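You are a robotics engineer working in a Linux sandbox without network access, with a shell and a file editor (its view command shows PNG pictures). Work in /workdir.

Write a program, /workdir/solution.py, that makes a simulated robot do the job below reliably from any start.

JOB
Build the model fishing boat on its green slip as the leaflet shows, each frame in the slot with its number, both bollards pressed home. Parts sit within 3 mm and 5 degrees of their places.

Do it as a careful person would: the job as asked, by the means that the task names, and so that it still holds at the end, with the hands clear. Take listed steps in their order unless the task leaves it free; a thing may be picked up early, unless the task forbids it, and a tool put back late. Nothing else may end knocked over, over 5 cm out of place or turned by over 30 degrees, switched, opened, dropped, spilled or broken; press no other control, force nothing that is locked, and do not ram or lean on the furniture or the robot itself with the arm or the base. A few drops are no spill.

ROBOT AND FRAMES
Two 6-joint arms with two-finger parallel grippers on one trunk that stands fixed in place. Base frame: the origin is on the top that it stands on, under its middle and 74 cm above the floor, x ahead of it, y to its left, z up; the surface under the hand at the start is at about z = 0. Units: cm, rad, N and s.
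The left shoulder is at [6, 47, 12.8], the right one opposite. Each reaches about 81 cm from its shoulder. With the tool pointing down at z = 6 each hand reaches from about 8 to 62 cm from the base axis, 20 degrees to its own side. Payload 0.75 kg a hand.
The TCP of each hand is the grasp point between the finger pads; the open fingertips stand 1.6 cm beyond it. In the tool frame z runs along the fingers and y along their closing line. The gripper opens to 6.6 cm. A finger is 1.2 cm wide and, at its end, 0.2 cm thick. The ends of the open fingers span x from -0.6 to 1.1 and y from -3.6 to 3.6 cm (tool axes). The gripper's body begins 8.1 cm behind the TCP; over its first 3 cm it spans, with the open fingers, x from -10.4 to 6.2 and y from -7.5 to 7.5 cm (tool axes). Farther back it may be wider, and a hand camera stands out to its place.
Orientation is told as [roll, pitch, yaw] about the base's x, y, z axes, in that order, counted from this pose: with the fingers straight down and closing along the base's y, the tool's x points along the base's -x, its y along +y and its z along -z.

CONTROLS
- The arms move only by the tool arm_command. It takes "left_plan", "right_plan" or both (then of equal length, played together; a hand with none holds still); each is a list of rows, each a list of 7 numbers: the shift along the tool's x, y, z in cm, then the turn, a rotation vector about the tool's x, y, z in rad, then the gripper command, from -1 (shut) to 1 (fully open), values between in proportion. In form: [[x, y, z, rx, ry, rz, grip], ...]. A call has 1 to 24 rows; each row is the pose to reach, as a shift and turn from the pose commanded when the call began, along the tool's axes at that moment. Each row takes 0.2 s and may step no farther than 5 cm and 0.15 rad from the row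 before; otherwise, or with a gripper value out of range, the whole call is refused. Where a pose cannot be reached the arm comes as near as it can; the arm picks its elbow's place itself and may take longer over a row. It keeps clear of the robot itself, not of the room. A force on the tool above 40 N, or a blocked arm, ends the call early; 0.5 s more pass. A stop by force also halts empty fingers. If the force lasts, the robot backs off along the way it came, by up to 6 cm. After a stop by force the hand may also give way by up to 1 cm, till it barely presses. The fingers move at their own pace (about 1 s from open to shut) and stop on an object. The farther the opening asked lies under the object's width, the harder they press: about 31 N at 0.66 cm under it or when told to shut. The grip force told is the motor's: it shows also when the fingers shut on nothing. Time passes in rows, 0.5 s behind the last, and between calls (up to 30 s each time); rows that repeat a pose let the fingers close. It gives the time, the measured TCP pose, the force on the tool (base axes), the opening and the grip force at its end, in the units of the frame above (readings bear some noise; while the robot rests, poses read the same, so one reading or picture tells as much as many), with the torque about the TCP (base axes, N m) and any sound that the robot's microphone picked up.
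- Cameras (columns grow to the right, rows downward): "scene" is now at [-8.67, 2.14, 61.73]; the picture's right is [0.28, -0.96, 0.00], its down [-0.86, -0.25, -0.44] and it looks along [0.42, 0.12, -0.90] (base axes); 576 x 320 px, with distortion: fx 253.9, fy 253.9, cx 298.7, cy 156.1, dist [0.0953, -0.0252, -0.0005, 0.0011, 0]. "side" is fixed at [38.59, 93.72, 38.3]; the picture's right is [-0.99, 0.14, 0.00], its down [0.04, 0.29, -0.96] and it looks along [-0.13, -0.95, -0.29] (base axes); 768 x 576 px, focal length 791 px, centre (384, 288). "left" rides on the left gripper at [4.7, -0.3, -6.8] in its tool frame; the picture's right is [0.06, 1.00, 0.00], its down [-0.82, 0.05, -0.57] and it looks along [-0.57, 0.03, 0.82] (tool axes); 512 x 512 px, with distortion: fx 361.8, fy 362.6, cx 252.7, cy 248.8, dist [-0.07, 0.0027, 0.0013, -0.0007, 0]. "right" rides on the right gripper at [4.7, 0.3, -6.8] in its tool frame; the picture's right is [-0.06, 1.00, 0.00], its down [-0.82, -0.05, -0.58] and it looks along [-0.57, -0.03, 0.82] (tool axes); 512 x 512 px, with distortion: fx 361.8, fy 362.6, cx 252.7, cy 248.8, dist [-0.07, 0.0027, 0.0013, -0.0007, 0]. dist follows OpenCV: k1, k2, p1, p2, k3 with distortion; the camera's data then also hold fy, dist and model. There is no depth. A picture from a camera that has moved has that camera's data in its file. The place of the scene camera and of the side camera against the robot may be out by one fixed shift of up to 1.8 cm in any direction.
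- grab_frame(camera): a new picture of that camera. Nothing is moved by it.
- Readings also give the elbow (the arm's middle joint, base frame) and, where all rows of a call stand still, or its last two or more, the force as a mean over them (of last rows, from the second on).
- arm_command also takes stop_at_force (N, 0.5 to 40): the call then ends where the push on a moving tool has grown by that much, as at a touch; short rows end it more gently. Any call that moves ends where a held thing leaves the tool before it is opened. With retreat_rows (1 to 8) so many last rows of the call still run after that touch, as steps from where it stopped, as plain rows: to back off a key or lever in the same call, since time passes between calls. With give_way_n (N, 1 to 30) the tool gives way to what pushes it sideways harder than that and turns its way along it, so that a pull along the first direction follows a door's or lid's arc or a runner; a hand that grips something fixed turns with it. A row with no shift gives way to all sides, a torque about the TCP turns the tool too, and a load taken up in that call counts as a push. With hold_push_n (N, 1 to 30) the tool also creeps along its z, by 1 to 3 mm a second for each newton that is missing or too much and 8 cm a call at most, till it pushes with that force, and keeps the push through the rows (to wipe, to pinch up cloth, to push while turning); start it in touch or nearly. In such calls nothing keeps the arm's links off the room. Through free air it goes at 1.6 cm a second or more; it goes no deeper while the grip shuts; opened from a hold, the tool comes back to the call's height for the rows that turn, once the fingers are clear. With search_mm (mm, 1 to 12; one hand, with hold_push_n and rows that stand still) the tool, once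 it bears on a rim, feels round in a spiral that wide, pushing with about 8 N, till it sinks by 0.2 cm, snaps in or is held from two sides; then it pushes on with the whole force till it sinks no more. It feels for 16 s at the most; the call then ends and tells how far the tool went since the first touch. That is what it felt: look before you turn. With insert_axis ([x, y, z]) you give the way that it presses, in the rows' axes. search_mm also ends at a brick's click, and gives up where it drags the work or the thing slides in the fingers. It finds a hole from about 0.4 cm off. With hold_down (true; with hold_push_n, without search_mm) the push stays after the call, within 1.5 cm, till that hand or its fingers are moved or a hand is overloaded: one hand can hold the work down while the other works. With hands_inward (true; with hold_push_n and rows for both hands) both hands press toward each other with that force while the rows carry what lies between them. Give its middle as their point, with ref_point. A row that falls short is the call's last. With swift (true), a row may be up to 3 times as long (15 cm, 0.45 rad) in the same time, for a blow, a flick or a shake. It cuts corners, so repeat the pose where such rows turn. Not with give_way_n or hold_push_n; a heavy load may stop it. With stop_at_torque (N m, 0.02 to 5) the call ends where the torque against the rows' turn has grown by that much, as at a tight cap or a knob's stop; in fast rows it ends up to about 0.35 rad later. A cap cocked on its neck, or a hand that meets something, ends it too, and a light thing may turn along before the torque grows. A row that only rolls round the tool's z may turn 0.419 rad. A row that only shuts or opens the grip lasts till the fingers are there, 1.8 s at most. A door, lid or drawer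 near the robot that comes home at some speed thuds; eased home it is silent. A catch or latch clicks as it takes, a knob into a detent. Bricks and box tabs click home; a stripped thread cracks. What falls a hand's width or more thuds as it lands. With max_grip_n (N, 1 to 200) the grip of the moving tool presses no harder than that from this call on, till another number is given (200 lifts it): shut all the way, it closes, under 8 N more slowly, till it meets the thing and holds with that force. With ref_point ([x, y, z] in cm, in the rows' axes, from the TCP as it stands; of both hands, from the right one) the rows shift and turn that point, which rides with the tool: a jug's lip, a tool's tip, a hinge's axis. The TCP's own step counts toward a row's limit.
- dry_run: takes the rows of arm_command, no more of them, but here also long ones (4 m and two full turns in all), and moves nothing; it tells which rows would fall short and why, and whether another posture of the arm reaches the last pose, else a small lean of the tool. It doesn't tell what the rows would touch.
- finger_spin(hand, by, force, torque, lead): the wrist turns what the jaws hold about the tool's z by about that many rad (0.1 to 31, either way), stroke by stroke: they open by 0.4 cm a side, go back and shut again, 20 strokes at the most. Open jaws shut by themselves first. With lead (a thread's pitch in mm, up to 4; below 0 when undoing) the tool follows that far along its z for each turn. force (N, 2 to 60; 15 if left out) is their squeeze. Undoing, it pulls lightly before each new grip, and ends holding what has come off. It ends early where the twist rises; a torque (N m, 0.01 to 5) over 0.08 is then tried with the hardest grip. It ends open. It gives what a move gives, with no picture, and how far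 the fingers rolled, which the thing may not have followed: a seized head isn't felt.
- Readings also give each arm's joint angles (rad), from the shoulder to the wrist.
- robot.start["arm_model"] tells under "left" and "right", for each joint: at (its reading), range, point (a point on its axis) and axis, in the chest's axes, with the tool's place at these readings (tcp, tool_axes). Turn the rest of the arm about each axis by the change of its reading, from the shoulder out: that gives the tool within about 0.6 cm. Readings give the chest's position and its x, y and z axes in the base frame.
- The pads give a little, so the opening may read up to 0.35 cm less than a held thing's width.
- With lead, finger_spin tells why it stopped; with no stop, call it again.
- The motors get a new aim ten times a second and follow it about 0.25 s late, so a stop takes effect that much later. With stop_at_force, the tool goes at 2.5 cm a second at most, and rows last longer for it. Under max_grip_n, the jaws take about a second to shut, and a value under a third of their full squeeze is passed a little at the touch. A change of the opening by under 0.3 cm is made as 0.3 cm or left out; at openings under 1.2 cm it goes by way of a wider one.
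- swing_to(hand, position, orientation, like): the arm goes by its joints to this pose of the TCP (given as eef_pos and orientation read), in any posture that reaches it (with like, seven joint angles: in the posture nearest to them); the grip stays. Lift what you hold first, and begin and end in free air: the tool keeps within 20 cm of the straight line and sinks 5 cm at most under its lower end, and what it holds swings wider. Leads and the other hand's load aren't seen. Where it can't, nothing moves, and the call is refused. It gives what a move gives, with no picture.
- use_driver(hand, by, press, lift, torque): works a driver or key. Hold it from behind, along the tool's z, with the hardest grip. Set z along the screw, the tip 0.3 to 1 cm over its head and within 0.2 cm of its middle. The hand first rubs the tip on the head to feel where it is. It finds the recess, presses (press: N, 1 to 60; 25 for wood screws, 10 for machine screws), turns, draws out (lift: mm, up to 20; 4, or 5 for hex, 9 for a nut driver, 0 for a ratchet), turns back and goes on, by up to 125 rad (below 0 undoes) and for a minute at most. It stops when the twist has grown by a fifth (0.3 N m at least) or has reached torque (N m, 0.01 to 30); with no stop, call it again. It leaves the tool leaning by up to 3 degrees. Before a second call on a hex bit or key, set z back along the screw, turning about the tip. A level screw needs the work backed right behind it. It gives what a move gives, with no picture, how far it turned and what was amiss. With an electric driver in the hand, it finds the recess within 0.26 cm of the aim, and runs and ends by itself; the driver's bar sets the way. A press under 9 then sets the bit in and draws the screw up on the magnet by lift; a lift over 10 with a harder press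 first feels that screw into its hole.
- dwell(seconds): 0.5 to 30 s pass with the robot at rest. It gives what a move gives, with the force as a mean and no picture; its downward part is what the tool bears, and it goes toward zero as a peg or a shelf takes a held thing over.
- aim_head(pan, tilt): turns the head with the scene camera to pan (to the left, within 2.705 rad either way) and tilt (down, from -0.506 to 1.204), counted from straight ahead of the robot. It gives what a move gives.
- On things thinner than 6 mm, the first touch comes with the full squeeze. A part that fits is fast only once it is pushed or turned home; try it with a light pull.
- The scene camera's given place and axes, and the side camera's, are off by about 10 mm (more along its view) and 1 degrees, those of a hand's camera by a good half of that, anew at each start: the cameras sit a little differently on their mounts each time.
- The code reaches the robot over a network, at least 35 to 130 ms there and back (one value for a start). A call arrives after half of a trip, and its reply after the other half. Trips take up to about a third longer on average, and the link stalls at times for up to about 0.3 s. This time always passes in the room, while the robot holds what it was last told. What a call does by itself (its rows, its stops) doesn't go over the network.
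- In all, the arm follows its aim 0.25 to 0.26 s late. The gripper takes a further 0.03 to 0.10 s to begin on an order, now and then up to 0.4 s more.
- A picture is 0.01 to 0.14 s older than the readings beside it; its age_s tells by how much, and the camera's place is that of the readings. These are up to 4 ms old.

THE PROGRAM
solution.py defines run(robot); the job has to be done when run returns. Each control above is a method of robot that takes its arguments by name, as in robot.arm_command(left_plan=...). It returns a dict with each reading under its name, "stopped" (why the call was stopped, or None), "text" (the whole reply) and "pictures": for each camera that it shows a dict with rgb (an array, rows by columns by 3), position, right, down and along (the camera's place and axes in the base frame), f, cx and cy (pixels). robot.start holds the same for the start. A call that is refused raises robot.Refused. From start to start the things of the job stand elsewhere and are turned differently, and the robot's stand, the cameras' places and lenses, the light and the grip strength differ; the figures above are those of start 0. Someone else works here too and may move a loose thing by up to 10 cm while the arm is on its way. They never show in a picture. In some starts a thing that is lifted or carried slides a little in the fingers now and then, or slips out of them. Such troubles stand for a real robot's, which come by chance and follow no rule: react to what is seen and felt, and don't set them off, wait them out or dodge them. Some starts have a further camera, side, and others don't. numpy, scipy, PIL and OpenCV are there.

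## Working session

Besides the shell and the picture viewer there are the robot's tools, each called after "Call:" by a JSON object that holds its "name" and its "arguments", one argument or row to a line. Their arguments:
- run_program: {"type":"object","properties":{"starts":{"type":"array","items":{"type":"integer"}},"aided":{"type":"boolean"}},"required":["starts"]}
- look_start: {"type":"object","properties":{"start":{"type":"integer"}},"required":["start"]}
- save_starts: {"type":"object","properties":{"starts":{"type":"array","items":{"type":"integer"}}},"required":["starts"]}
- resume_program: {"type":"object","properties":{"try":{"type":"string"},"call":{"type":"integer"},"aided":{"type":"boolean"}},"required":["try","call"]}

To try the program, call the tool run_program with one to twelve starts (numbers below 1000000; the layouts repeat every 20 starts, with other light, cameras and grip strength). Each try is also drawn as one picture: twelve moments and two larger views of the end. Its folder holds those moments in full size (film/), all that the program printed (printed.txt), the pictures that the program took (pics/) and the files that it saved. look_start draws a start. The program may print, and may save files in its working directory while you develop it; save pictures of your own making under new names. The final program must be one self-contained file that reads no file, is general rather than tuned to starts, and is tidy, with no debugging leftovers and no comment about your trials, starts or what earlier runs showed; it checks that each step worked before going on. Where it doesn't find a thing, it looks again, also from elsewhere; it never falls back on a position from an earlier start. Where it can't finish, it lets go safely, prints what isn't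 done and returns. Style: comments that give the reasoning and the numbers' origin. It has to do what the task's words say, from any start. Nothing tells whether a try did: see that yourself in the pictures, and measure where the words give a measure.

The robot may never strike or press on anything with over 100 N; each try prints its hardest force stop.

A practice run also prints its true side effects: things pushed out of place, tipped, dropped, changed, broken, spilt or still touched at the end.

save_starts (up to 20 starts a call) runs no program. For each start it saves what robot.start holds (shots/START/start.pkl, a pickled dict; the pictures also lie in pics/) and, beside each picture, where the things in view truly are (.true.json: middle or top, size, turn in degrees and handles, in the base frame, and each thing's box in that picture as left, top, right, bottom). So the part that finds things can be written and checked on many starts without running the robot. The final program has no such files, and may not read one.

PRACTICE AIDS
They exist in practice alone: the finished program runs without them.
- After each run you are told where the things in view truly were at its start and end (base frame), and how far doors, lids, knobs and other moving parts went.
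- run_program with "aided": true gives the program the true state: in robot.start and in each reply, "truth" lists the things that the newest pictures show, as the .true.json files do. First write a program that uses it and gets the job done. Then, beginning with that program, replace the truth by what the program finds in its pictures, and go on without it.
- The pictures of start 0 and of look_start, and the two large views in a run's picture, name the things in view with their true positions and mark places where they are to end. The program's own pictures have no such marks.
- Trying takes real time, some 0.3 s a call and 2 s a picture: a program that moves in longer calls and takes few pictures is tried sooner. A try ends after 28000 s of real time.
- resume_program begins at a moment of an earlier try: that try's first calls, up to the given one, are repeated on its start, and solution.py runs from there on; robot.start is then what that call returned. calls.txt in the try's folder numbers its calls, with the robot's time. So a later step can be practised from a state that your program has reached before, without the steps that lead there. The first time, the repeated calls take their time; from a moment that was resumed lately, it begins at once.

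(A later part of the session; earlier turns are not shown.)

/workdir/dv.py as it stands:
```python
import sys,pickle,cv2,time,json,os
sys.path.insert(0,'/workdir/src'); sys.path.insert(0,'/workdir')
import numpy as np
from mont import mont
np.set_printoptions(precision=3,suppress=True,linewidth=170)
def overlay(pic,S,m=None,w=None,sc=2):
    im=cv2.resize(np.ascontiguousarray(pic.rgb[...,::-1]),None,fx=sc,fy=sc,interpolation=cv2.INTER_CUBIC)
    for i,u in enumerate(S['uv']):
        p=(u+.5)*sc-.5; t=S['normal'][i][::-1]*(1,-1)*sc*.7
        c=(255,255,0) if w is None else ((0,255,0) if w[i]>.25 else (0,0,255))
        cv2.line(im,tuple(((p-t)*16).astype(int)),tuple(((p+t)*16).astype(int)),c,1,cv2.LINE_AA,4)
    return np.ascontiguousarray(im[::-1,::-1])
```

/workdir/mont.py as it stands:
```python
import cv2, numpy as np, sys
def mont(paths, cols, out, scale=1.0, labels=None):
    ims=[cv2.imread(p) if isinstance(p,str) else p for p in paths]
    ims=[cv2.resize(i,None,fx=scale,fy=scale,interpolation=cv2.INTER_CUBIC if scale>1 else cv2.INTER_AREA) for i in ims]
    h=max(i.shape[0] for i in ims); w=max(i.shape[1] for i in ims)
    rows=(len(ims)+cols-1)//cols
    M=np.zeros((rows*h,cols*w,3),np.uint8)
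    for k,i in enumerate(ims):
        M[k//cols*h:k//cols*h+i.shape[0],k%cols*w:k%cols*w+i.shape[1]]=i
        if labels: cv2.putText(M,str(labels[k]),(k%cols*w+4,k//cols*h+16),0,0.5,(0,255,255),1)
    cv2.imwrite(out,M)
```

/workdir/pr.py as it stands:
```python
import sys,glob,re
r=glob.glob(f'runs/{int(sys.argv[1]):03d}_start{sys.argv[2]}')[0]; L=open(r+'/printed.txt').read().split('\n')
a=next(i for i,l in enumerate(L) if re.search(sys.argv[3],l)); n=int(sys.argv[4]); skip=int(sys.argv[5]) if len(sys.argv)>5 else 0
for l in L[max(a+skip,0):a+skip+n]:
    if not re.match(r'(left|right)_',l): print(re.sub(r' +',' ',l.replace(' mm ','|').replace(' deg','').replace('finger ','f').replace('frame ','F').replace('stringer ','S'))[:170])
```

```bash
cd /workdir; cat ov.py crop.py; python pr.py 33 100 "plan tall mast" 75
```

```text
import sys,glob
from mont import mont
r=glob.glob(f'runs/{int(sys.argv[1]):03d}_start'+(sys.argv[5] if len(sys.argv)>5 else '*'))[0]; idx=eval(sys.argv[2])
import os
mont([p for p in (f'{r}/o/{i:03d}.jpg' for i in idx) if os.path.exists(p)],int(sys.argv[3]) if len(sys.argv)>3 else 3,'v/a.png',float(sys.argv[4]) if len(sys.argv)>4 else .6)
"""crop.py RUN '[(k,part,point,halfwidth)]' gamma : raw brightened crops, with and without overlay"""
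import os; os.environ['OMP_NUM_THREADS']='1'; os.environ['OPENBLAS_NUM_THREADS']='1'
from dv import *
from dev import *
import glob
r=glob.glob(f'runs/{int(sys.argv[1]):03d}_start'+(sys.argv[4] if len(sys.argv)>4 else '*'))[0]; ims=[]; g=float(sys.argv[3]) if len(sys.argv)>3 else .5
for k,name,P,hw in eval(sys.argv[2]):
    data,hand,b=pickle.load(open(f'{r}/o/{k:03d}.pkl','rb')); pic=Picture(data); sup=b.see(pic,hand)
    u=pic.project(apply(inv(b.camera(hand))@(b.pose(name) if name in b.holder else np.eye(4)),P)).astype(int).clip(0,511)
    im=cv2.copyMakeBorder(np.array(data['rgb'])[...,::-1].copy(),hw,hw,hw,hw,0)[u[1]:u[1]+2*hw,u[0]:u[0]+2*hw]
    ims.append(np.ascontiguousarray(cv2.resize(np.uint8(255*(im/255.)**g),(480,480),interpolation=cv2.INTER_CUBIC)[::-1,::-1]))
mont(ims,min(3,len(ims)),'v/a.png')
plan tall mast right 0.87 put 0.43 [-0.3 0.2 4.6] [-0.43 0.25 -0.87] [-0.75 0.43 0.5 ]
 [337 r tall mast] jump 0.7 boat:0.94/145
 [338 r tall mast] jump 0.4 boat:0.88/148
at grasp [-0.1 -0.6 0.4]|[-0. 0.2 -0.1]
width 0.65 26.1
 [339 r tall mast] jump 0.5 tall mast:0.84/126 boat:0.84/245
in hand [-0.4 -0.1 2.3]|[0.4 1.9 0. ]
 [340 r tall mast] jump 0.8 tall mast:0.89/113 boat:0.89/386
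 [341 l tall mast] jump 0.2 tall mast:0.62/135 boat:0.71/1035
 sway 1.43
 [342 l tall mast] jump 0.2 tall mast:0.86/137 boat:0.67/1135
 sway 0.85
 [343 l tall mast] jump 0.3 tall mast:0.82/152 boat:0.70/1188
 sway 0.69
 [344 r tall mast] jump 0.6 tall mast:0.85/109 boat:0.87/383
 [345 l tall mast] jump 0.4 tall mast:0.64/146 boat:0.71/1185
 off [[1.0, -0.0, 0.5], [1.0, -0.0, 0.5]] [-0.2, -1.1, 1.4] grip [-0.9 0.1 -1. ]|[-0.3 3.7 2.6]
 [346 r tall mast] jump 0.6 tall mast:0.75/110 boat:0.85/373
 [347 l tall mast] jump 0.0 tall mast:0.70/138 boat:0.71/1189
 off [[13.8, -2.9, 2.5], [13.8, -2.9, 2.5]] [-0.3, 1.3, 0.4] grip [-4. 0.2 0.9]|[ 2.3 18.8 7.3]
 [348 r tall mast] jump 1.0 tall mast:0.00/146 boat:0.85/296
tall mast: it is not where it was
RECOVER tall mast
CHECKPOINT trouble10 call 1101
 [349 l tall mast] jump 0.5 boat:0.78/1167
 [350 r tall mast] jump 0.4 tall mast:0.57/105 hatch:0.11/63
 [351 r tall mast] jump 0.2 tall mast:0.38/56 boat:0.68/456
tall mast: it is not where it was
RECOVER tall mast
CHECKPOINT trouble11 call 1114
 [352 l tall mast] jump 0.4 boat:0.81/894
 [353 r tall mast] jump 0.5 tall mast:0.47/68 hatch:0.08/63
 [354 r tall mast] jump 0.4 tall mast:0.42/69 boat:0.64/411
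 [355 l tall mast] jump 0.8 tall mast:0.60/151 hatch:0.10/51 boat:0.78/524
 sway 2.07
 [356 l tall mast] jump 1.5 tall mast:0.61/140 hatch:0.10/40 boat:0.83/627
 sway 3.08
 [357 l tall mast] jump 0.2 tall mast:0.63/167 hatch:0.12/50 boat:0.79/472
 sway 2.74
 [358 r tall mast] jump 0.3 tall mast:0.02/97 boat:0.81/442
tall mast: it is not where it was
RECOVER tall mast
CHECKPOINT trouble12 call 1138
 [359 l tall mast] jump 1.0 hatch:0.14/50 boat:0.78/1148
 [360 r tall mast] jump 0.5 tall mast:0.54/93 hatch:0.10/63
 [361 r tall mast] jump 0.4 tall mast:0.54/48 boat:0.66/450
 [362 l tall mast] jump 1.6 tall mast:0.82/131 boat:0.87/531
 sway 1.91
 [363 l tall mast] jump 0.4 tall mast:0.68/120 hatch:0.02/46 boat:0.81/562
 sway 1.47
 [364 l tall mast] jump 0.7 tall mast:0.79/139 boat:0.90/505
 sway 0.95
 [365 r tall mast] jump 0.6 tall mast:0.12/136 boat:0.70/358
tall mast: it is not where it was
RECOVER tall mast
CHECKPOINT trouble13 call 1165
 [366 l tall mast] jump 0.2 hatch:0.03/32 boat:0.82/749
 [367 r tall mast] jump 0.5 tall mast:0.42/119 hatch:0.10/63
 [368 r tall mast] jump 0.3 tall mast:0.61/129 right f-:0.55/113 boat:0.72/432
 [369 l tall mast] jump 0.7 tall mast:0.70/113 hatch:0.04/56 boat:0.86/479
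 sway 1.20
 [370 l tall mast] jump 0.9 tall mast:0.88/111 hatch:0.11/38 boat:0.85/699
 sway 0.51
 [371 l tall mast] jump 0.3 tall mast:0.66/166 hatch:0.10/49 boat:0.89/479
 sway 0.46
 [372 r tall mast] jump 0.2 tall mast:0.87/102 boat:0.86/397
 [373 l tall mast] jump 0.2 tall mast:0.61/161 hatch:0.12/49 boat:0.84/483
 off [[0.7, -1.3, -0.9], [0.7, -1.3, -0.9]] [0.0, -0.3, -1.6] grip [-6.6 -1. 0.5]|[ 0.1 11.5 1.5]
 [374 r tall mast] jump 0.3 tall mast:0.85/105 boat:0.87/391
 [375 l tall mast] jump 0.3 tall mast:0.66/161 hatch:0.10/49 boat:0.84/485
 off [[-0.7, 0.8, 2.0], [-0.7, 0.8, 2.0]] [0.9, 2.3, 0.1] grip [-6.1 -0.9 2.2]|[0.1 9.3 2.5]
 [376 r tall mast] jump 0.3 tall mast:0.86/100 boat:0.86/383
 [377 l tall mast] jump 0.2 tall mast:0.61/161 hatch:0.10/49 boat:0.82/495
 off [[0.1, 1.4, -0.0], [0.1, 1.4, -0.0]] [-2.4, -4.3, -0.2] grip [-6.1 -0.9 2.2]|[-0. 9.3 2.7]
 sink 0.8
```

```bash
cd /workdir; python ov.py 33 "[332,333,334,336,338,339]" 3 0.9 107; cp v/a.png v/b.png; python ov.py 33 "[339,340,344,345,346,347,348,350]" 4 0.8 100
```

```text
(no output)
```

View /workdir/v/b.png

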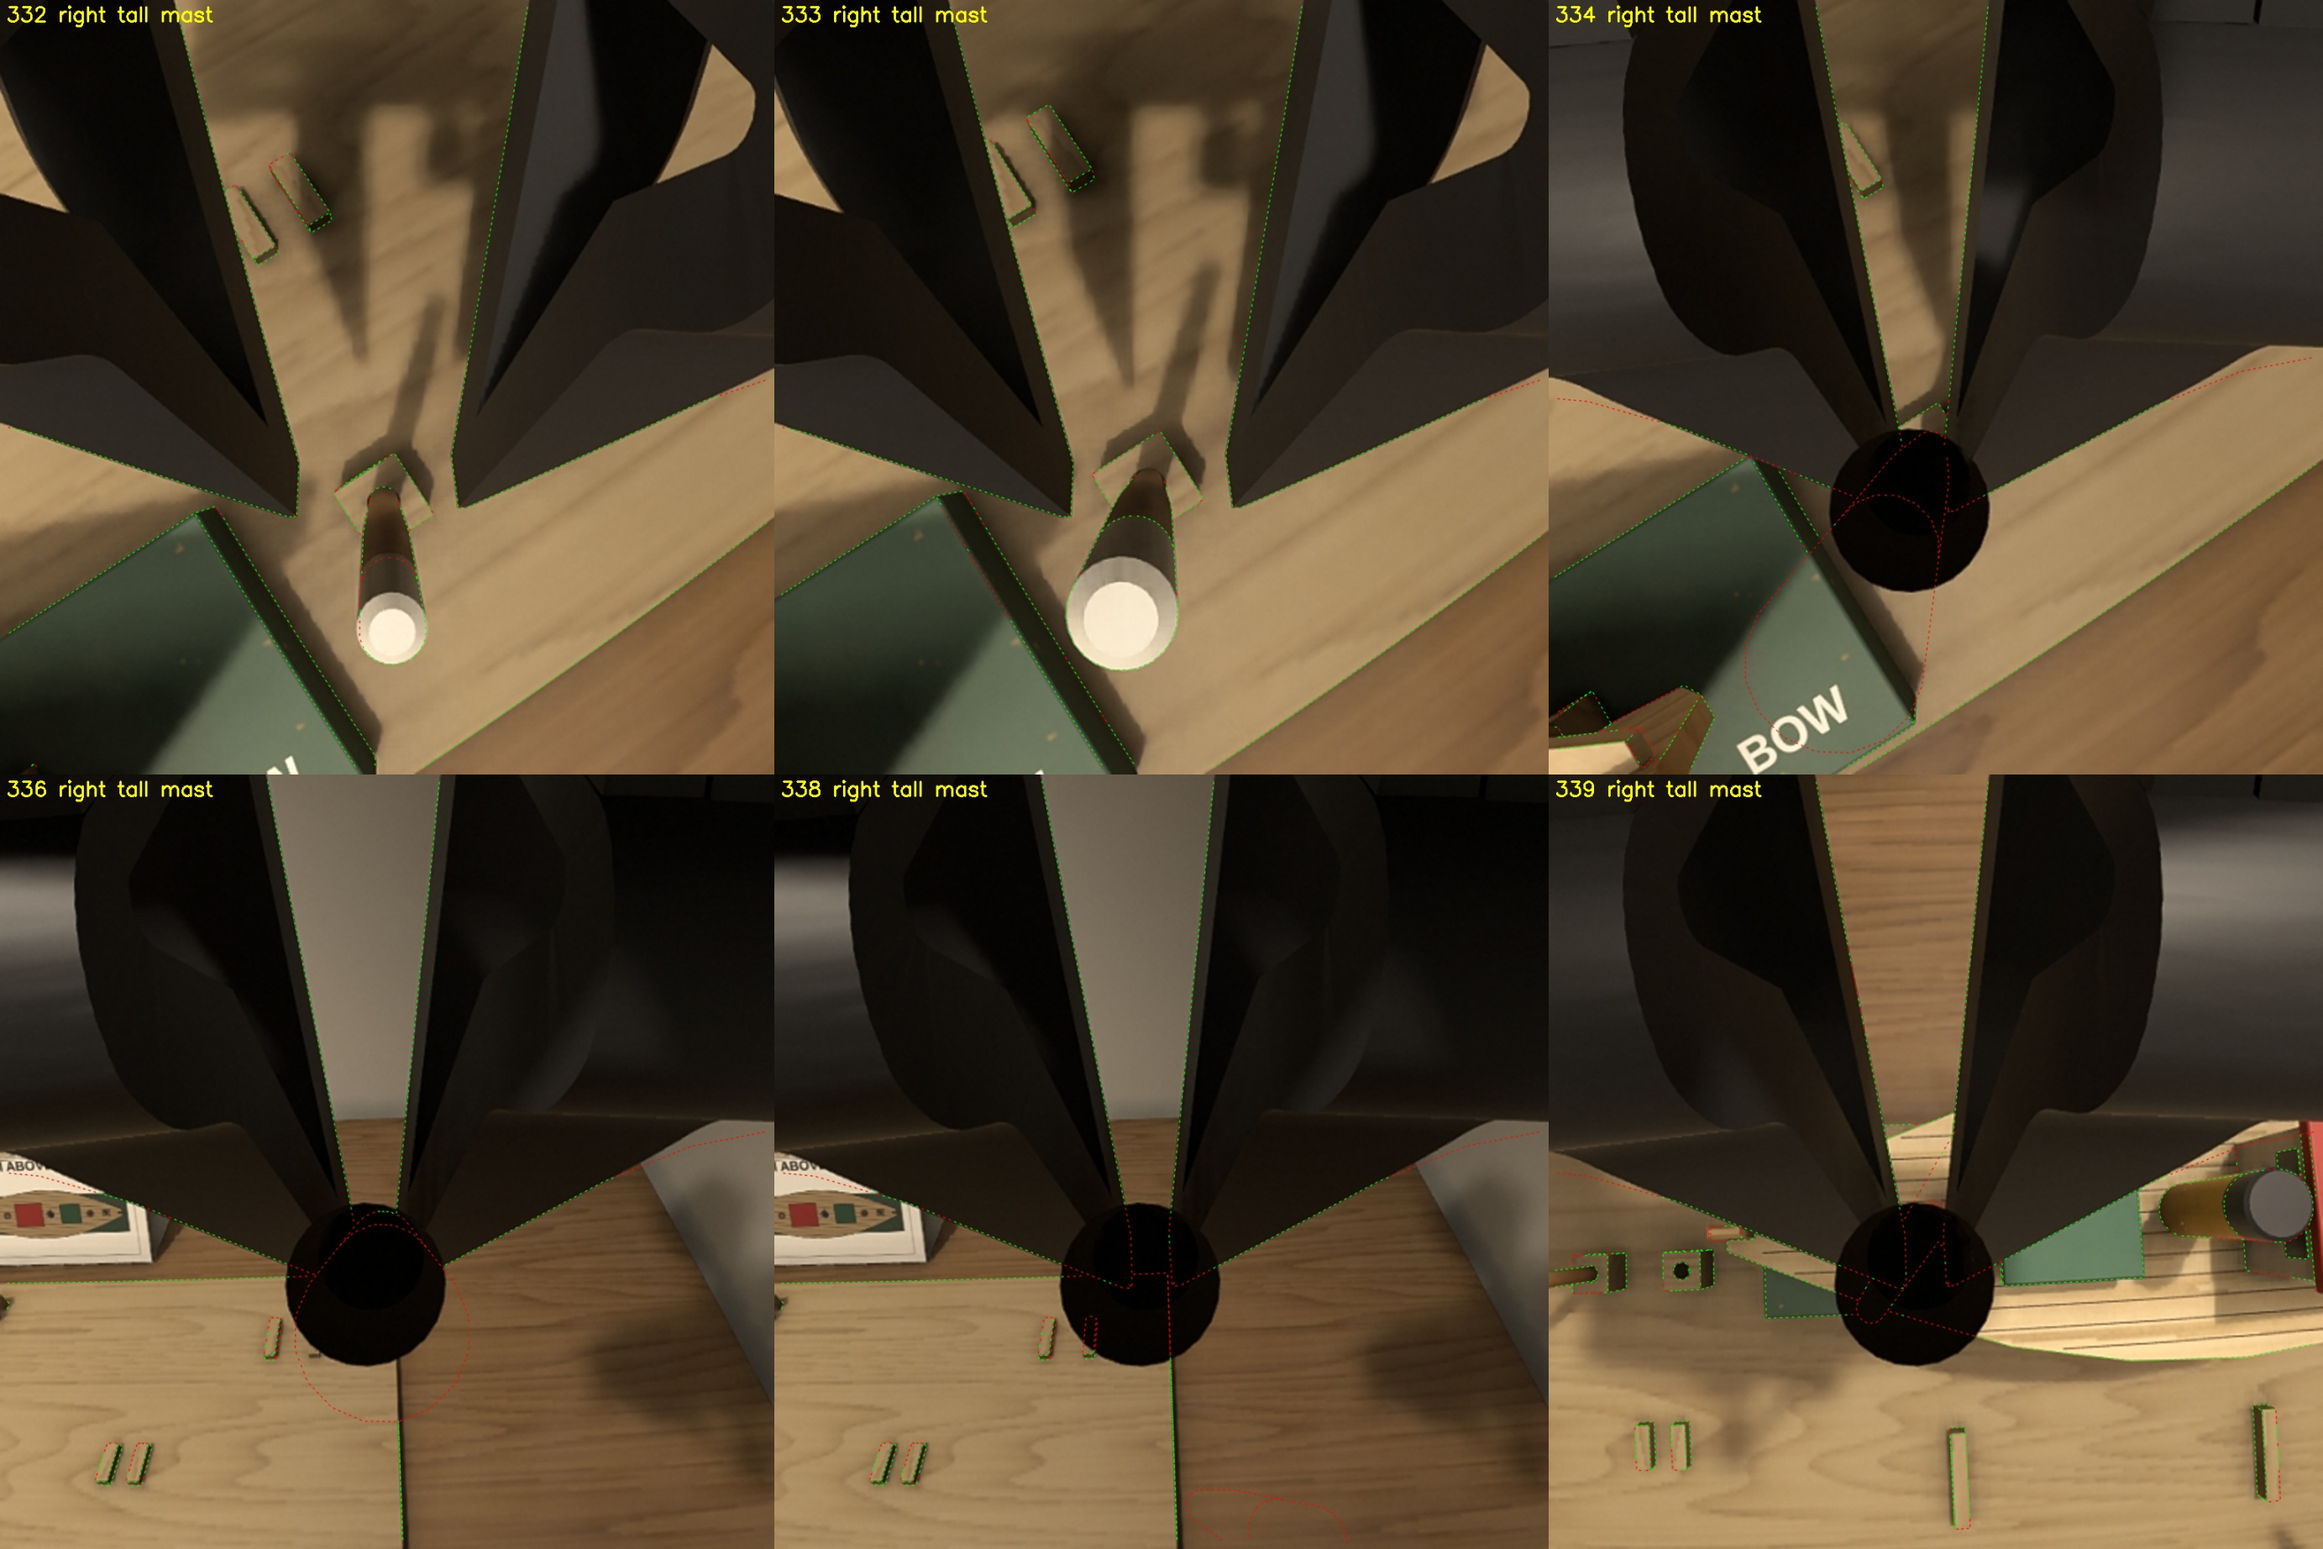

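View /workdir/v/a.png

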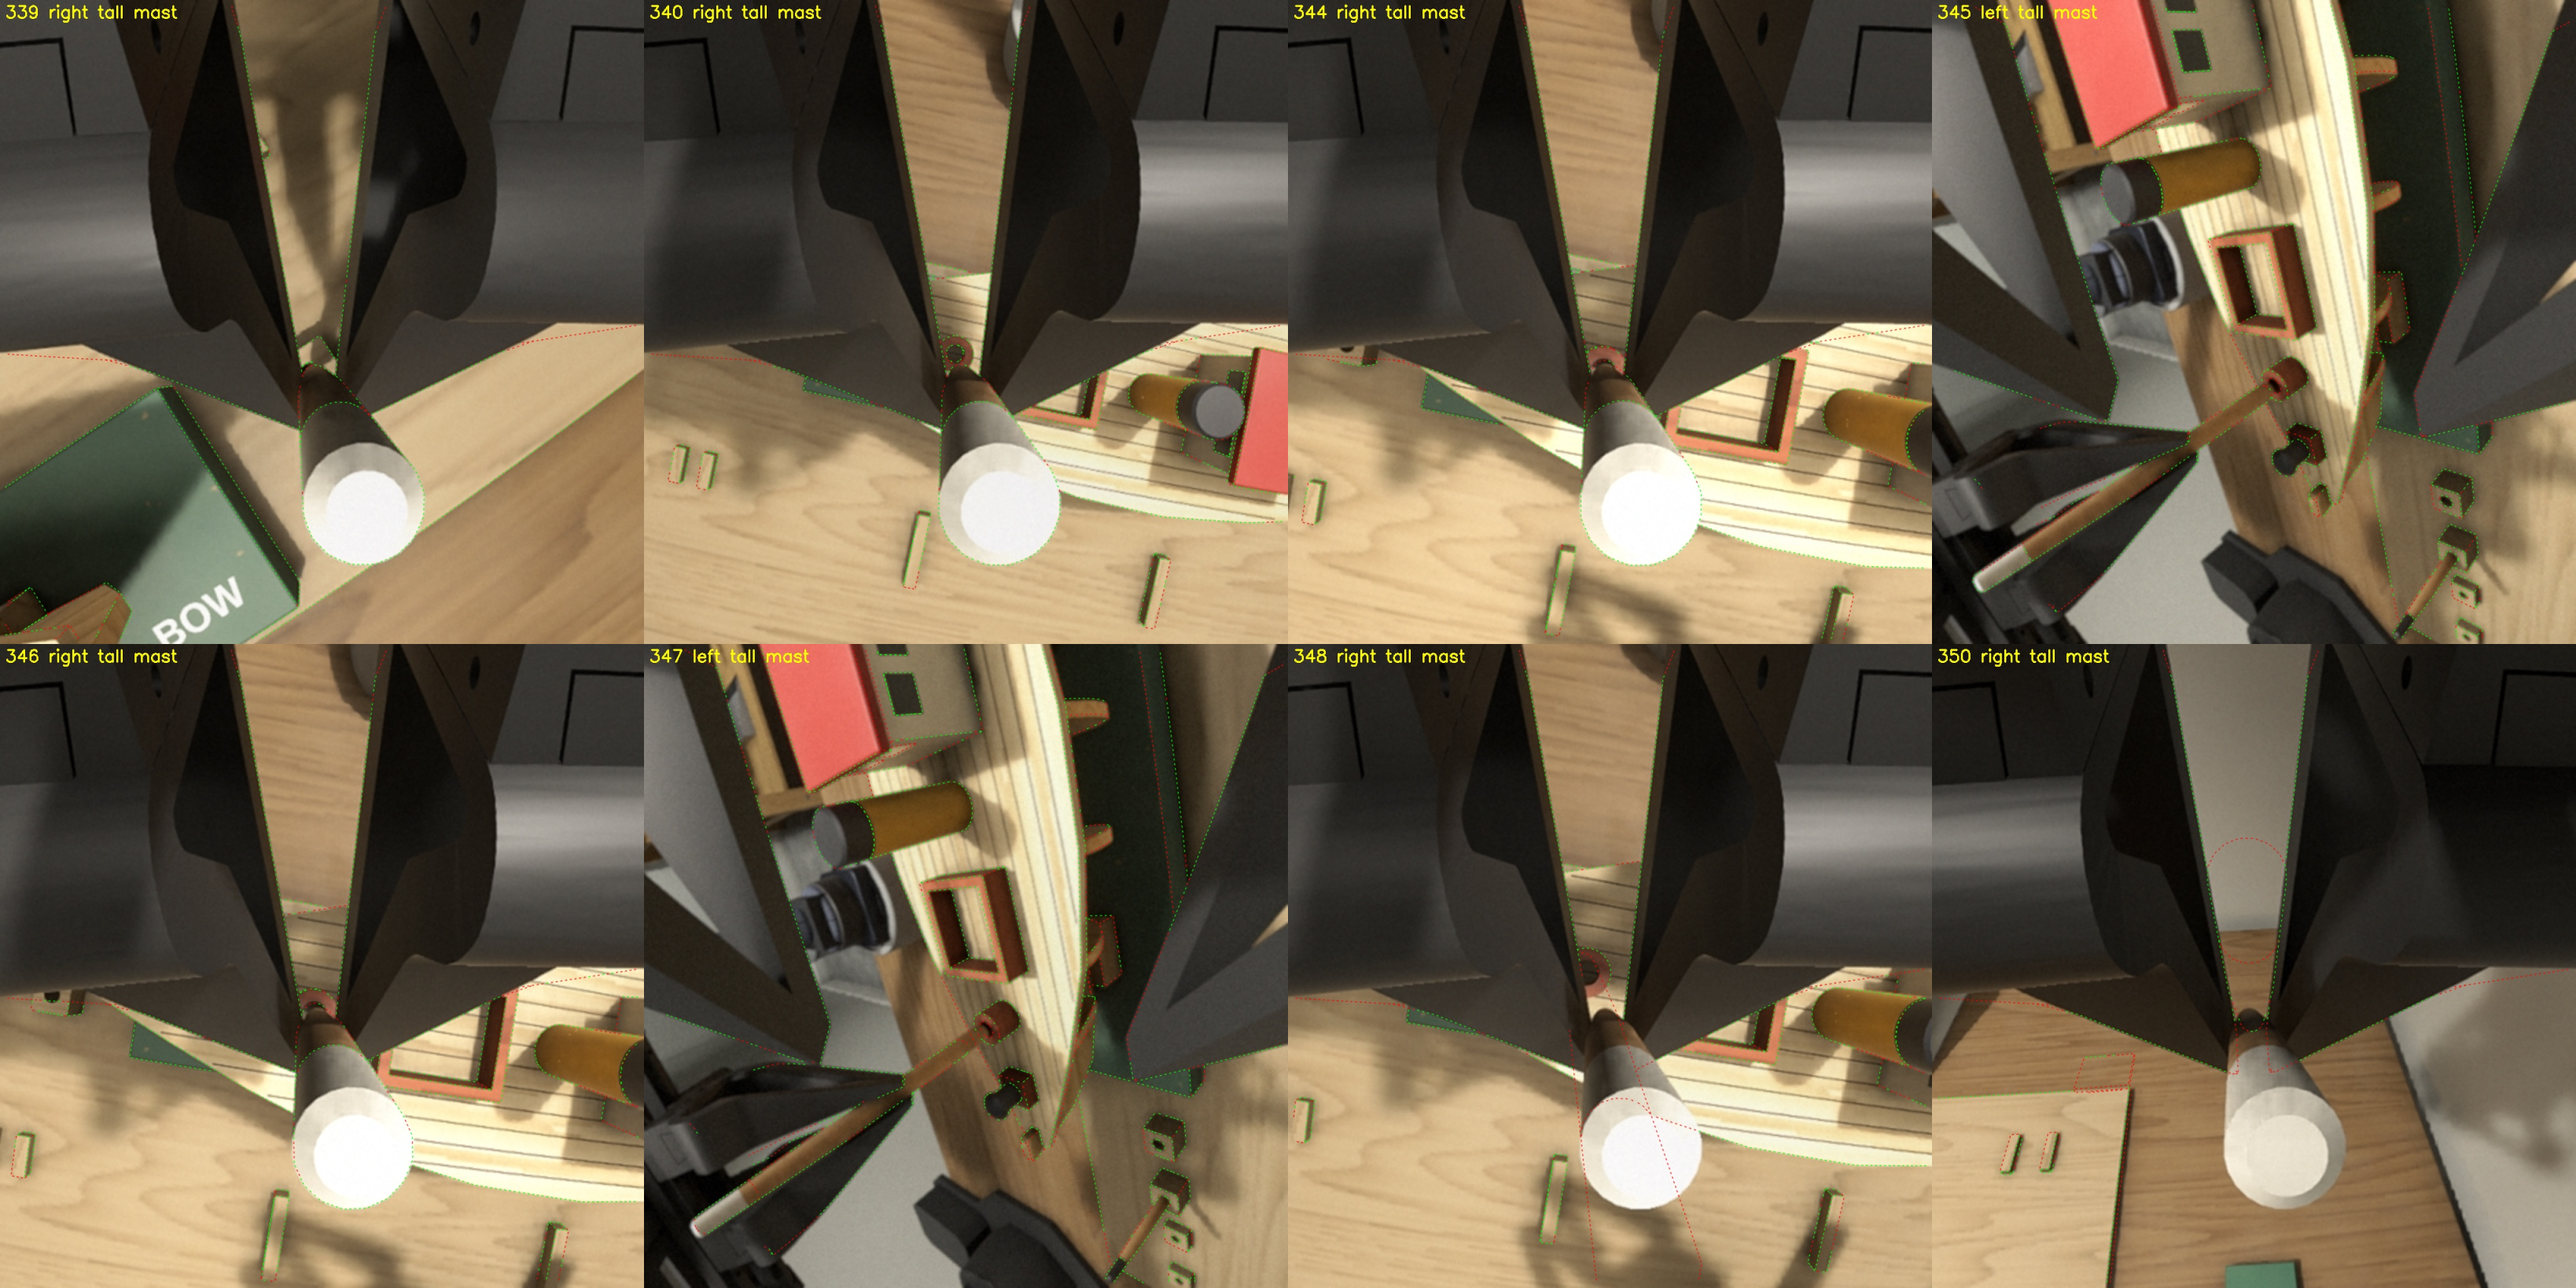

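```bash
cd /workdir; for s in 100 105 106 107 108 109 110; do echo == $s; sed -n '/plan tall mast/,$p' runs/033_start$s/printed.txt | grep -E "^plan|feel|sway|^seated|: " | grep -v "^  \[" | cut -c1-120 | awk '/feel/{printf " F%s",($2=="None")?"n":"s";next} /sway/{printf " %s",$2;next} /^plan/{printf "\n%s",$0;next} /^seated/{printf " OK";next} {printf " !"}'; echo; done
```

```text
== 100

plan tall mast right 0.87 put 0.43 [-0.3  0.2  4.6] [-0.43  0.25 -0.87] [-0.75  0.43  0.5 ] 1.43 0.85 0.69 ! ! 2.07 3.08 2.74 ! 1.91 1.47 0.95 ! 1.20 0.51 0.46 Fn OK
plan short mast right 1.37 put 0.73 [ 0.5 -0.1  4.7] [ 0.68 -0.18 -0.71] [-0.68  0.18 -0.71] 0.58 0.55 0.52 Fn OK ! !
plan hatch right 2.4 put 1.75 [0.  0.  0.6] [ 0.  0. -1.] [-0.  1.  0.] 0.50 OK !
== 105

plan tall mast right 0.88 put 0.43 [-0.3  0.2  4.6] [-0.43  0.25 -0.87] [-0.75  0.43  0.5 ] 1.20 0.60 0.52 OK
plan short mast right 0.94 put 0.48 [ 0.2 -0.2  4.6] [ 0.35 -0.35 -0.87] [-0.61  0.61 -0.5 ] 0.48 Fs OK !
== 106

plan tall mast right 0.9 put 0.44 [-0.3  0.2  4.6] [-0.43  0.25 -0.87] [-0.75  0.43  0.5 ] 0.69 0.60 0.54 OK
plan short mast right 0.82 put 0.47 [ 0.  -0.2  4.5] [ 0.07 -0.25 -0.97] [-0.25  0.93 -0.26] 0.56 0.52 0.47 Fn OK !
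== 107

plan tall mast right 0.9 put 0.44 [-0.3  0.2  4.6] [-0.43  0.25 -0.87] [-0.75  0.43  0.5 ] ! ! ! ! ! 2.07 ! !
plan short mast right 0.86 put 0.51 [ 0.  -0.2  4.5] [ 0.07 -0.25 -0.97] [-0.25  0.93 -0.26] 0.59 0.52 0.47 Fn Fn Fn OK ! ! ! ! ! ! ! ! ! ! ! ! ! ! ! ! !
== 108

plan tall mast right 0.89 put 0.43 [-0.3  0.2  4.6] [-0.43  0.25 -0.87] [-0.75  0.43  0.5 ] 0.54 0.46 OK
plan short mast right 1.32 put 0.71 [-0.2  0.4  4.7] [-0.35  0.61 -0.71] [ 0.35 -0.61 -0.71] 0.49 Fs OK
plan short mast left 0.66 put 0.33 [ 0.2 -0.   4.5] [ 0.25 -0.07 -0.97] [-0.93  0.25 -0.26] 0.54 0.54 0.55 OK !
== 109

plan tall mast right 0.89 put 0.43 [-0.3  0.2  4.6] [-0.43  0.25 -0.87] [-0.75  0.43  0.5 ] 0.63 0.53 0.49 OK
plan short mast right 0.84 put 0.5 [-0.2  0.1  4.5] [-0.22  0.13 -0.97] [-0.84  0.48  0.26] 0.63 0.56 0.46 Fn Fn OK !
== 110

plan tall mast right 0.89 put 0.43 [-0.3  0.2  4.6] [-0.43  0.25 -0.87] [-0.75  0.43  0.5 ] 1.23 0.94 0.81 OK
plan short mast right 0.85 put 0.5 [ 0.  -0.2  4.5] [ 0.07 -0.25 -0.97] [-0.25  0.93 -0.26] 0.54 0.45 OK
plan short mast left 0.68 put 0.34 [-0.2  0.1  4.5] [-0.22  0.13 -0.97] [ 0.84 -0.48 -0.26] 0.47 OK !
```

```bash
cd /workdir; python pr.py 33 100 "plan hatch" 48; grep -n "hatch" runs/033_start100/printed.txt | head -8; python pr.py 33 100 "plan stringer 1" 26
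```

```text
plan hatch right 0.91 put 0.49 [0.1 0. 0.6] [ 0.26 0. -0.97] [-0.97 0. -0.26]
 [229 r hatch] jump 1.3 
 [230 r hatch] jump 10.1 board:0.36/70
at grasp [-1.2 -1.1 1.8]|[ 0. -0.2 0.1]
width 4.3 26.2
hatch: the fingers did not shut on it
RECOVER hatch
CHECKPOINT trouble3 call 703
 [231 l hatch] jump 0.8 boat:0.78/1351
 [232 r hatch] jump 0.7 
plan hatch right 1.17 put 0.73 [0.1 0. 0.6] [ 0.26 0. -0.97] [-0.97 0. -0.26]
 [233 r hatch] jump 0.8 
 [234 r hatch] jump 0.5 
at grasp [-0.4 -1.1 -1.4]|[-0.1 -0.4 0. ]
width 4.3 26.1
hatch: the fingers did not shut on it
RECOVER hatch
CHECKPOINT trouble4 call 721
 [235 l hatch] jump 0.8 boat:0.75/1278
 [236 r hatch] jump 0.6 
plan hatch right 1.15 put 0.78 [0.1 0. 0.6] [ 0.26 0. -0.97] [-0.97 0. -0.26]
 [237 r hatch] jump 0.7 
 [238 r hatch] jump 0.5 
at grasp [-1.1 0.2 -1.4]|[-0.1 -0.4 0.1]
width 4.3 25.5
hatch: the fingers did not shut on it
RECOVER hatch
CHECKPOINT trouble5 call 741
 [239 l hatch] jump 0.8 boat:0.74/1019
 [240 r hatch] jump 1.1 boat:0.50/24
plan hatch right 1.53 put 1.12 [0.1 0. 0.6] [ 0.26 0. -0.97] [-0.97 0. -0.26]
 [241 r hatch] jump 0.8 
 [242 r hatch] jump 1.0 
at grasp [0. 0.6 0.8]|[-0.5 0.3 -0.2]
width 4.3 25.7
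hatch: the fingers did not shut on it
RECOVER hatch
CHECKPOINT trouble6 call 759
 [243 l hatch] jump 0.7 boat:0.79/1206
 [244 r hatch] jump 0.7 
plan hatch right 1.16 put 0.62 [ 0. -0.1 0.6] [ 0. -0.26 -0.97] [ 0. 0.97 -0.26]
 [245 r hatch] jump 0.7 
 [246 r hatch] jump 0.8 
at grasp [-0.8 0.4 0.4]|[-0. -0.1 -0.2]
width 4.7 25.9
hatch: the fingers did not shut on it
RECOVER hatch
CHECKPOINT trouble7 call 777
14:      hatch edge 0.58/69 merit 0.37 [0. 0. 1.] [ 27.7 -39.7   0.5]
42:      hatch edge 0.86/106 merit 0.54 [0. 0. 1.] [ 27.8 -39.4   0.3]
43:      hatch edge 0.77/104 merit 0.49 [-0.2  0.1  1. ] [ 27.9 -39.4   0.2]
46:found hatch 1.08 [ 27.7 -39.8   0.7] [-0.24  0.1   0.97]
531:plan hatch right 0.91 put 0.49 [0.1 0.  0.6] [ 0.26  0.   -0.97] [-0.97  0.   -0.26]
532:  [229 r hatch] jump 1.3 
533:  [230 r hatch] jump 10.1 board:0.36/70
536:hatch: the fingers did not shut on it
plan S1 left 1.18 put 0.32 [0. 2.2 0.3] [ 0. 0. -1.] [-0. 1. 0.]
 [125 l S1] jump 0.8 
 [126 l S1] jump 0.5 
at grasp [ 1.3 -1.4 -0.1]|[ 0.6 0.4 -0.2]
width 0.0 19.4
S1: the fingers did not shut on it
RECOVER S1
CHECKPOINT trouble1 call 382
 [127 l S1] jump 0.7 S1:0.06/17 boat:0.89/1324
 [128 l S1] jump 1.2 
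plan S1 left 1.57 put 0.53 [0. 2.2 0.3] [ 0. 0. -1.] [-0. 1. 0.]
 [129 l S1] jump 0.4 deck:0.54/98
 [130 l S1] jump 0.5 deck:0.50/78
at grasp [-1.2 0.3 -1.7]|[0. 0.1 0.1]
width 0.0 20.5
S1: the fingers did not shut on it
RECOVER S1
CHECKPOINT trouble2 call 401
 [131 l S1] jump 0.4 boat:0.85/1216
 [132 l S1] jump 0.9 boat:0.94/130
plan S1 left 1.74 put 0.5 [ 0. -2.2 0.3] [ 0. -0.26 -0.97] [ 0. 0.97 -0.26]
 [133 l S1] jump 1.0 
 [134 l S1] jump 0.7 
at grasp [ 0.3 -0.4 -0.7]|[ 0.1 -0.1 0.2]
width 0.7 25.5
 [135 l S1] jump 0.4 S1:0.87/162
```

```bash
cd /workdir; sed -n 38,48p runs/033_start100/printed.txt | cut -c1-140; python ov.py 33 "[125,126,128,130,229,230,232,234]" 4 0.7 100; cat src/find.py
```

```text
  [11 r ] jump 1.1 
      rival 0.37 [  0.84 200.  ] 1.14 [  6.7 -33.7   1.5] [-0.02  0.02  1.  ]
found roof 1.14 [  6.7 -33.7   1.5] [-0.02  0.02  1.  ]
  [12 r ] jump 0.5 
      hatch edge 0.86/106 merit 0.54 [0. 0. 1.] [ 27.8 -39.4   0.3]
      hatch edge 0.77/104 merit 0.49 [-0.2  0.1  1. ] [ 27.9 -39.4   0.2]
  [13 r ] jump 1.3 
      rival 0.54 [  0.93 117.  ] 1.08 [ 27.7 -39.8   0.7] [-0.24  0.1   0.97]
found hatch 1.08 [ 27.7 -39.8   0.7] [-0.24  0.1   0.97]
  [14 r ] jump 0.6 boat:0.88/226
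      bollard 1 edge 0.93/42 merit 0.54 [1.  0.  0.1] [ -2.7 -29.7   1.5]
from belief import *

# ---- Finding parts that may lie anywhere ----

CELL, SPAN, WAYS = 0.2, 24, 16        # the ground's grid (cm), its half width, and the number of edge directions
LEVEL = 0.5                           # edges are taken to lie at a multiple of this height
PLACES = np.stack(np.meshgrid(np.arange(-20, 40, 2.0), np.arange(-62, 63, 2.0), [0.5]), -1).reshape(-1, 3)
SHADE = np.float32([0.925, 0.985, 1.09])      # in the shade, blue falls off more than red


def kind(name):
    return name.rstrip(' 123456').split()[-1]


def is_round(name):
    return kind(name) in ('funnel', 'bollard', 'mast')


def floor(xy):
    """The height of the ground at these places: the table's, the board's or the slip's."""
    height = np.zeros(xy.shape[:-1])
    for middle, size, top in FLATS:
        height[(np.abs(xy - middle) < np.array(size) / 2).all(-1)] = top
    return height


def grounded(mesh, up):
    """The pose of a mesh that touches the ground at the origin with this direction of its own pointing up."""
    R = axes(up, EX if abs(up[1]) > 0.7 else EY).T
    return pose(-np.r_[(R @ mesh.centre)[:2], (mesh.V @ R[2]).min()], R)


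def resting(name):
    """The poses in which a part can lie on level ground at the origin, but for a turn about the vertical."""
    ups = dict(keel=(EX, -EX), frame=(EY,), stringer=(EZ,), deck=(EZ, -EZ), wheelhouse=(EZ, -EZ, EX, EY), hatch=(EZ, -EZ),
               roof=(EZ, -EZ), funnel=(EZ, -EZ, EX), bollard=((1, 0, 0.1), -EZ), mast=(EX,))[kind(name)]
    return [grounded(MESHES[name], up) for up in ups]


def like_paint(logs, paint):
    """How much (0 to 1) log colours look like a paint in more or less light.

    Tints hold to about 0.04, except that gloss washes a strong colour out toward the lamp's white."""
    own = LOG_COLOUR[paint] - LOG_COLOUR[PAINT['white']]
    own = (own - (own @ THIRD)[..., None]).astype(np.float32)
    d = logs - LOG_COLOUR[paint].astype(np.float32)
    light = d @ THIRD
    tint = d - light[..., None] * SHADE
    tint = tint - own * ((tint * own).sum(-1) / ((own * own).sum(-1) + 0.1)).clip(-0.3, 0.1)[..., None]
    return np.exp(-0.5 * ((tint * tint).sum(-1) / 0.08 ** 2 + (light / np.where(light > 0, 0.5, 1.2)) ** 2))


def faces(view):
    """The face that every fourth pixel of a view shows, or -1."""
    pixels = np.stack(np.meshgrid(*(np.arange(2, n, 4) for n in view.picture.size)), -1)
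    return view.cast(view.picture.rays(pixels))[0][1].reshape(pixels.shape[:2])


class Colours:
    """A picture's log colours as they would be in standard light, taken from the board and the table in it."""

    def __init__(self, picture, view):
        face = faces(view)
        ground = [k for k, name in enumerate(view.names) if name in ('table', 'board', 'slip')]
        bare = np.isin(view.tri_owner[face], ground) & (face >= 0)
        level = bare & (view.up[face] > 0.9)
        excess = (picture.blurred(1)[2::4, 2::4] - LOG_COLOUR[view.paint[face]])[level]
        self.logs = picture.blurred(1) - np.float32(np.median(excess, 0) if len(excess) > 200 else -0.15)
        self.bare = cv2.resize(cv2.erode(np.uint8(bare), np.ones((2, 2))), picture.size.tolist())

    def share(self, view, name):
        """How much the pixels that should show a part have its colours."""
        k = view.names.index(name)
        corners = view.picture.project(view.tris[view.tri_owner == k].reshape(-1, 3)).clip(0, view.picture.size - 1)
        pixels = np.stack(np.meshgrid(*np.linspace(corners.min(0), corners.max(0), 40).T), -1).astype(np.float32)
        face = view.cast(view.picture.rays(pixels))[0][1].reshape(40, 40)
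        mine = (view.tri_owner[face] == k) & (face >= 0)
        logs = cv2.remap(self.logs, pixels, None, cv2.INTER_LINEAR)
        return like_paint(logs[mine], view.paint[face[mine]]).mean() if mine.any() else 0


class Ground:
    """A picture laid flat on the ground, in which parts are sought by their colours and their outlines from above."""

    def __init__(self, belief, picture, hand):
        self.belief, self.picture, self.hand = belief, picture, hand
        self.camera = camera = belief.camera(hand)
        sight = camera[:3, :3] @ (0, -0.15, 1)
        centre = camera[:3, 3] - sight * camera[2, 3] / min(sight[2], -0.5)
        self.xy = centre[:2] + np.stack(np.meshgrid(*[np.arange(-SPAN, SPAN, CELL)] * 2, indexing='ij'), -1)
        self.floor = floor(self.xy)
        self.colours = Colours(picture, View(picture, camera, belief.bodies(hand)))
        self.flats, self.maps = {}, {}

    def flat(self, level):
        """The colours that the cells have if they lie this high above the ground, their slopes, and which are in sight."""
        if level not in self.flats:
            Q = apply(inv(self.camera), np.dstack([self.xy, self.floor + level * LEVEL]))
            uv = self.picture.project(Q).astype(np.float32)
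            logs = cv2.remap(self.colours.logs, uv, None, cv2.INTER_LINEAR)
            seen = cv2.erode(cv2.remap(self.colours.bare, uv, None, cv2.INTER_NEAREST), np.ones((3, 3))) > 0
            seen &= ((self.xy > PLACES[0, :2]) & (self.xy < PLACES[-1, :2])).all(-1)
            self.flats[level] = logs, 3 * np.array(np.gradient(cv2.GaussianBlur(logs, (0, 0), 0.8), axis=(0, 1))), seen
        return self.flats[level]

    def edges(self, level, way, expect):
        """How much each cell looks like an edge at this height, facing this way, with this step in colour."""
        if (level, way, expect) not in self.maps:
            _, (dx, dy), seen = self.flat(level)
            c, s = np.float32([np.cos(way * 2 * np.pi / WAYS), np.sin(way * 2 * np.pi / WAYS)])
            want = np.float32(expect)
            across, along = likeness(c * dx + s * dy, want, False), np.abs((c * dy - s * dx) @ THIRD)
            score = (across / (across + along + 0.1 + 0.4 * np.linalg.norm(want))).astype(np.float32)
            self.maps[level, way, expect] = np.where(seen, score, np.float32(0.1))
        return self.maps[level, way, expect]

    def patches(self, level, paints):
        """How much more each cell looks like one of these paints than like bare wood."""
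        if (level, paints) not in self.maps:
            logs, _, seen = self.flat(level)
            mine, wood = (np.max([like_paint(logs, p) for p in ps], 0) for ps in (paints, (PAINT['table'], PAINT['board'])))
            self.maps[level, paints] = np.where(seen, mine / (mine + wood + 0.1), 0.1).astype(np.float32)
        return self.maps[level, paints]

    def outline(self, name, rest):
        """Points on a resting part's edges as seen from straight above, their directions and steps in colour."""
        mesh = MESHES[name]
        view = View(self.picture, pose((0, 0, 20 + 2 * mesh.radius), rot(EX * np.pi)),
                    [(name, mesh, rest), ('ground', box_mesh((200, 200, 1), 'board'), pose((0, 0, -0.5)))])
        S = view.sample(2, owners=[0])
        contrast = np.linalg.norm(S['expect'], axis=1)
        S = pick(S, contrast > min(0.4 * contrast.max(), 0.1))
        S = pick(S, slice(None, None, len(S['P']) // 50 + 1))
        # An edge is the same from either side, so all are taken from light to dark.
        sense = np.where(S['expect'].sum(1) > 0, -1, 1)[:, None]
        normal = S['normal'] * sense
        return S['P'], np.arctan2(-normal[:, 1], normal[:, 0]), list(map(tuple, (S['expect'] * sense * 4).round() / 4))

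    def mean(self, points, maps):
        """For each cell, the mean of the maps at these offsets from it."""
        n, pad = len(self.xy), int(np.abs(points[:, :2]).max() / CELL) + 2
        total = np.zeros((n + 2 * pad, n + 2 * pad), np.float32)
        for (i, j), one in zip(pad - np.round(points[:, :2] / CELL).astype(int), maps):
            total[i:i + n, j:j + n] += one
        return total[pad:-pad, pad:-pad] / len(points)

    def guesses(self, name):
        """The poses at which a part fits best, best first, each with its score."""
        found, mesh = [], MESHES[name]
        # Points inside a part show one of its paints from whichever side it is seen.
        inside = cloud(mesh, 0.3)
        inside = 0.85 * inside[::len(inside) // 30 + 1] + 0.15 * mesh.centre
        for rest in resting(name):
            P, facing, expect = self.outline(name, rest)
            body = apply(rest, inside)
            paints = tuple(np.unique(mesh.paint[mesh.N @ rest[2, :3] > (0.9 if name in ('roof', 'hatch') else -1)]))
            patches = [self.patches(level, paints) for level in np.round(body[:, 2] / LEVEL).astype(int)]
            upright = abs(rest[2, 2]) > 0.9
            whole = 0.01 if upright and is_round(name) else np.pi if upright and name not in ('keel', 'deck') else 2 * np.pi
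            levels = np.round(P[:, 2] / LEVEL).astype(int)
            best, turn = np.zeros(self.floor.shape), np.zeros(self.floor.shape)
            for yaw in np.arange(0, whole, min(1.5 * CELL / np.linalg.norm(P[:, :2], axis=1).max(), 0.2)):
                R = rot(EZ * yaw)
                ways = np.round((facing + yaw) * WAYS / (2 * np.pi)).astype(int) % WAYS
                score = self.mean(P @ R.T, map(self.edges, levels, ways, expect)) * self.mean(body @ R.T, patches)
                turn[score > best] = yaw
                best = np.maximum(best, score)
            for _ in range(3):
                i, j = np.unravel_index(best.argmax(), best.shape)
                found.append((best[i, j], pose((*self.xy[i, j], self.floor[i, j]), rot(EZ * turn[i, j])) @ rest))
                best[max(i - 6, 0):i + 7, max(j - 6, 0):j + 7] = 0
        self.maps = {}
        return sorted(found, key=lambda guess: -guess[0])

    def find(self, name, hints=()):
        """Places where the part seems to be, best first: the merit (0 to 1) and the pose of each.

        The best guesses and the hints are fitted to the picture, and judged by their edges and their colours."""
        guesses, fitted, found = self.guesses(name), [], []
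        tries = [(T, 0.3) for score, T in guesses[:5] if score > max(0.07, 0.5 * guesses[0][0])]
        for T, shift in tries + list(hints):
            twin = self.belief.copy()
            twin.place(name, T, (shift, shift, 0.3), (0.12, 0.12, 0.12))
            share, count = twin.fit(self.picture, self.hand).get(name, (0, 0))
            if count >= 8:
                merit = share * self.colours.share(twin.view(self.picture, self.hand), name)
                fitted.append((merit, twin.pose(name), twin.middle(name)))
                debug('     ', name, 'edge %.2f/%d merit %.2f' % (share, count, merit), T[2, :3].round(1), twin.middle(name).round(1))
        for merit, T, middle in sorted(fitted, key=lambda one: -one[0]):
            if all(np.linalg.norm(middle - apply(known, MESHES[name].centre)) > 1.2 or T[:3, 2] @ known[:3, 2] < 0.75
                   for _, known in found):
                found.append((merit, T))
        return found
```

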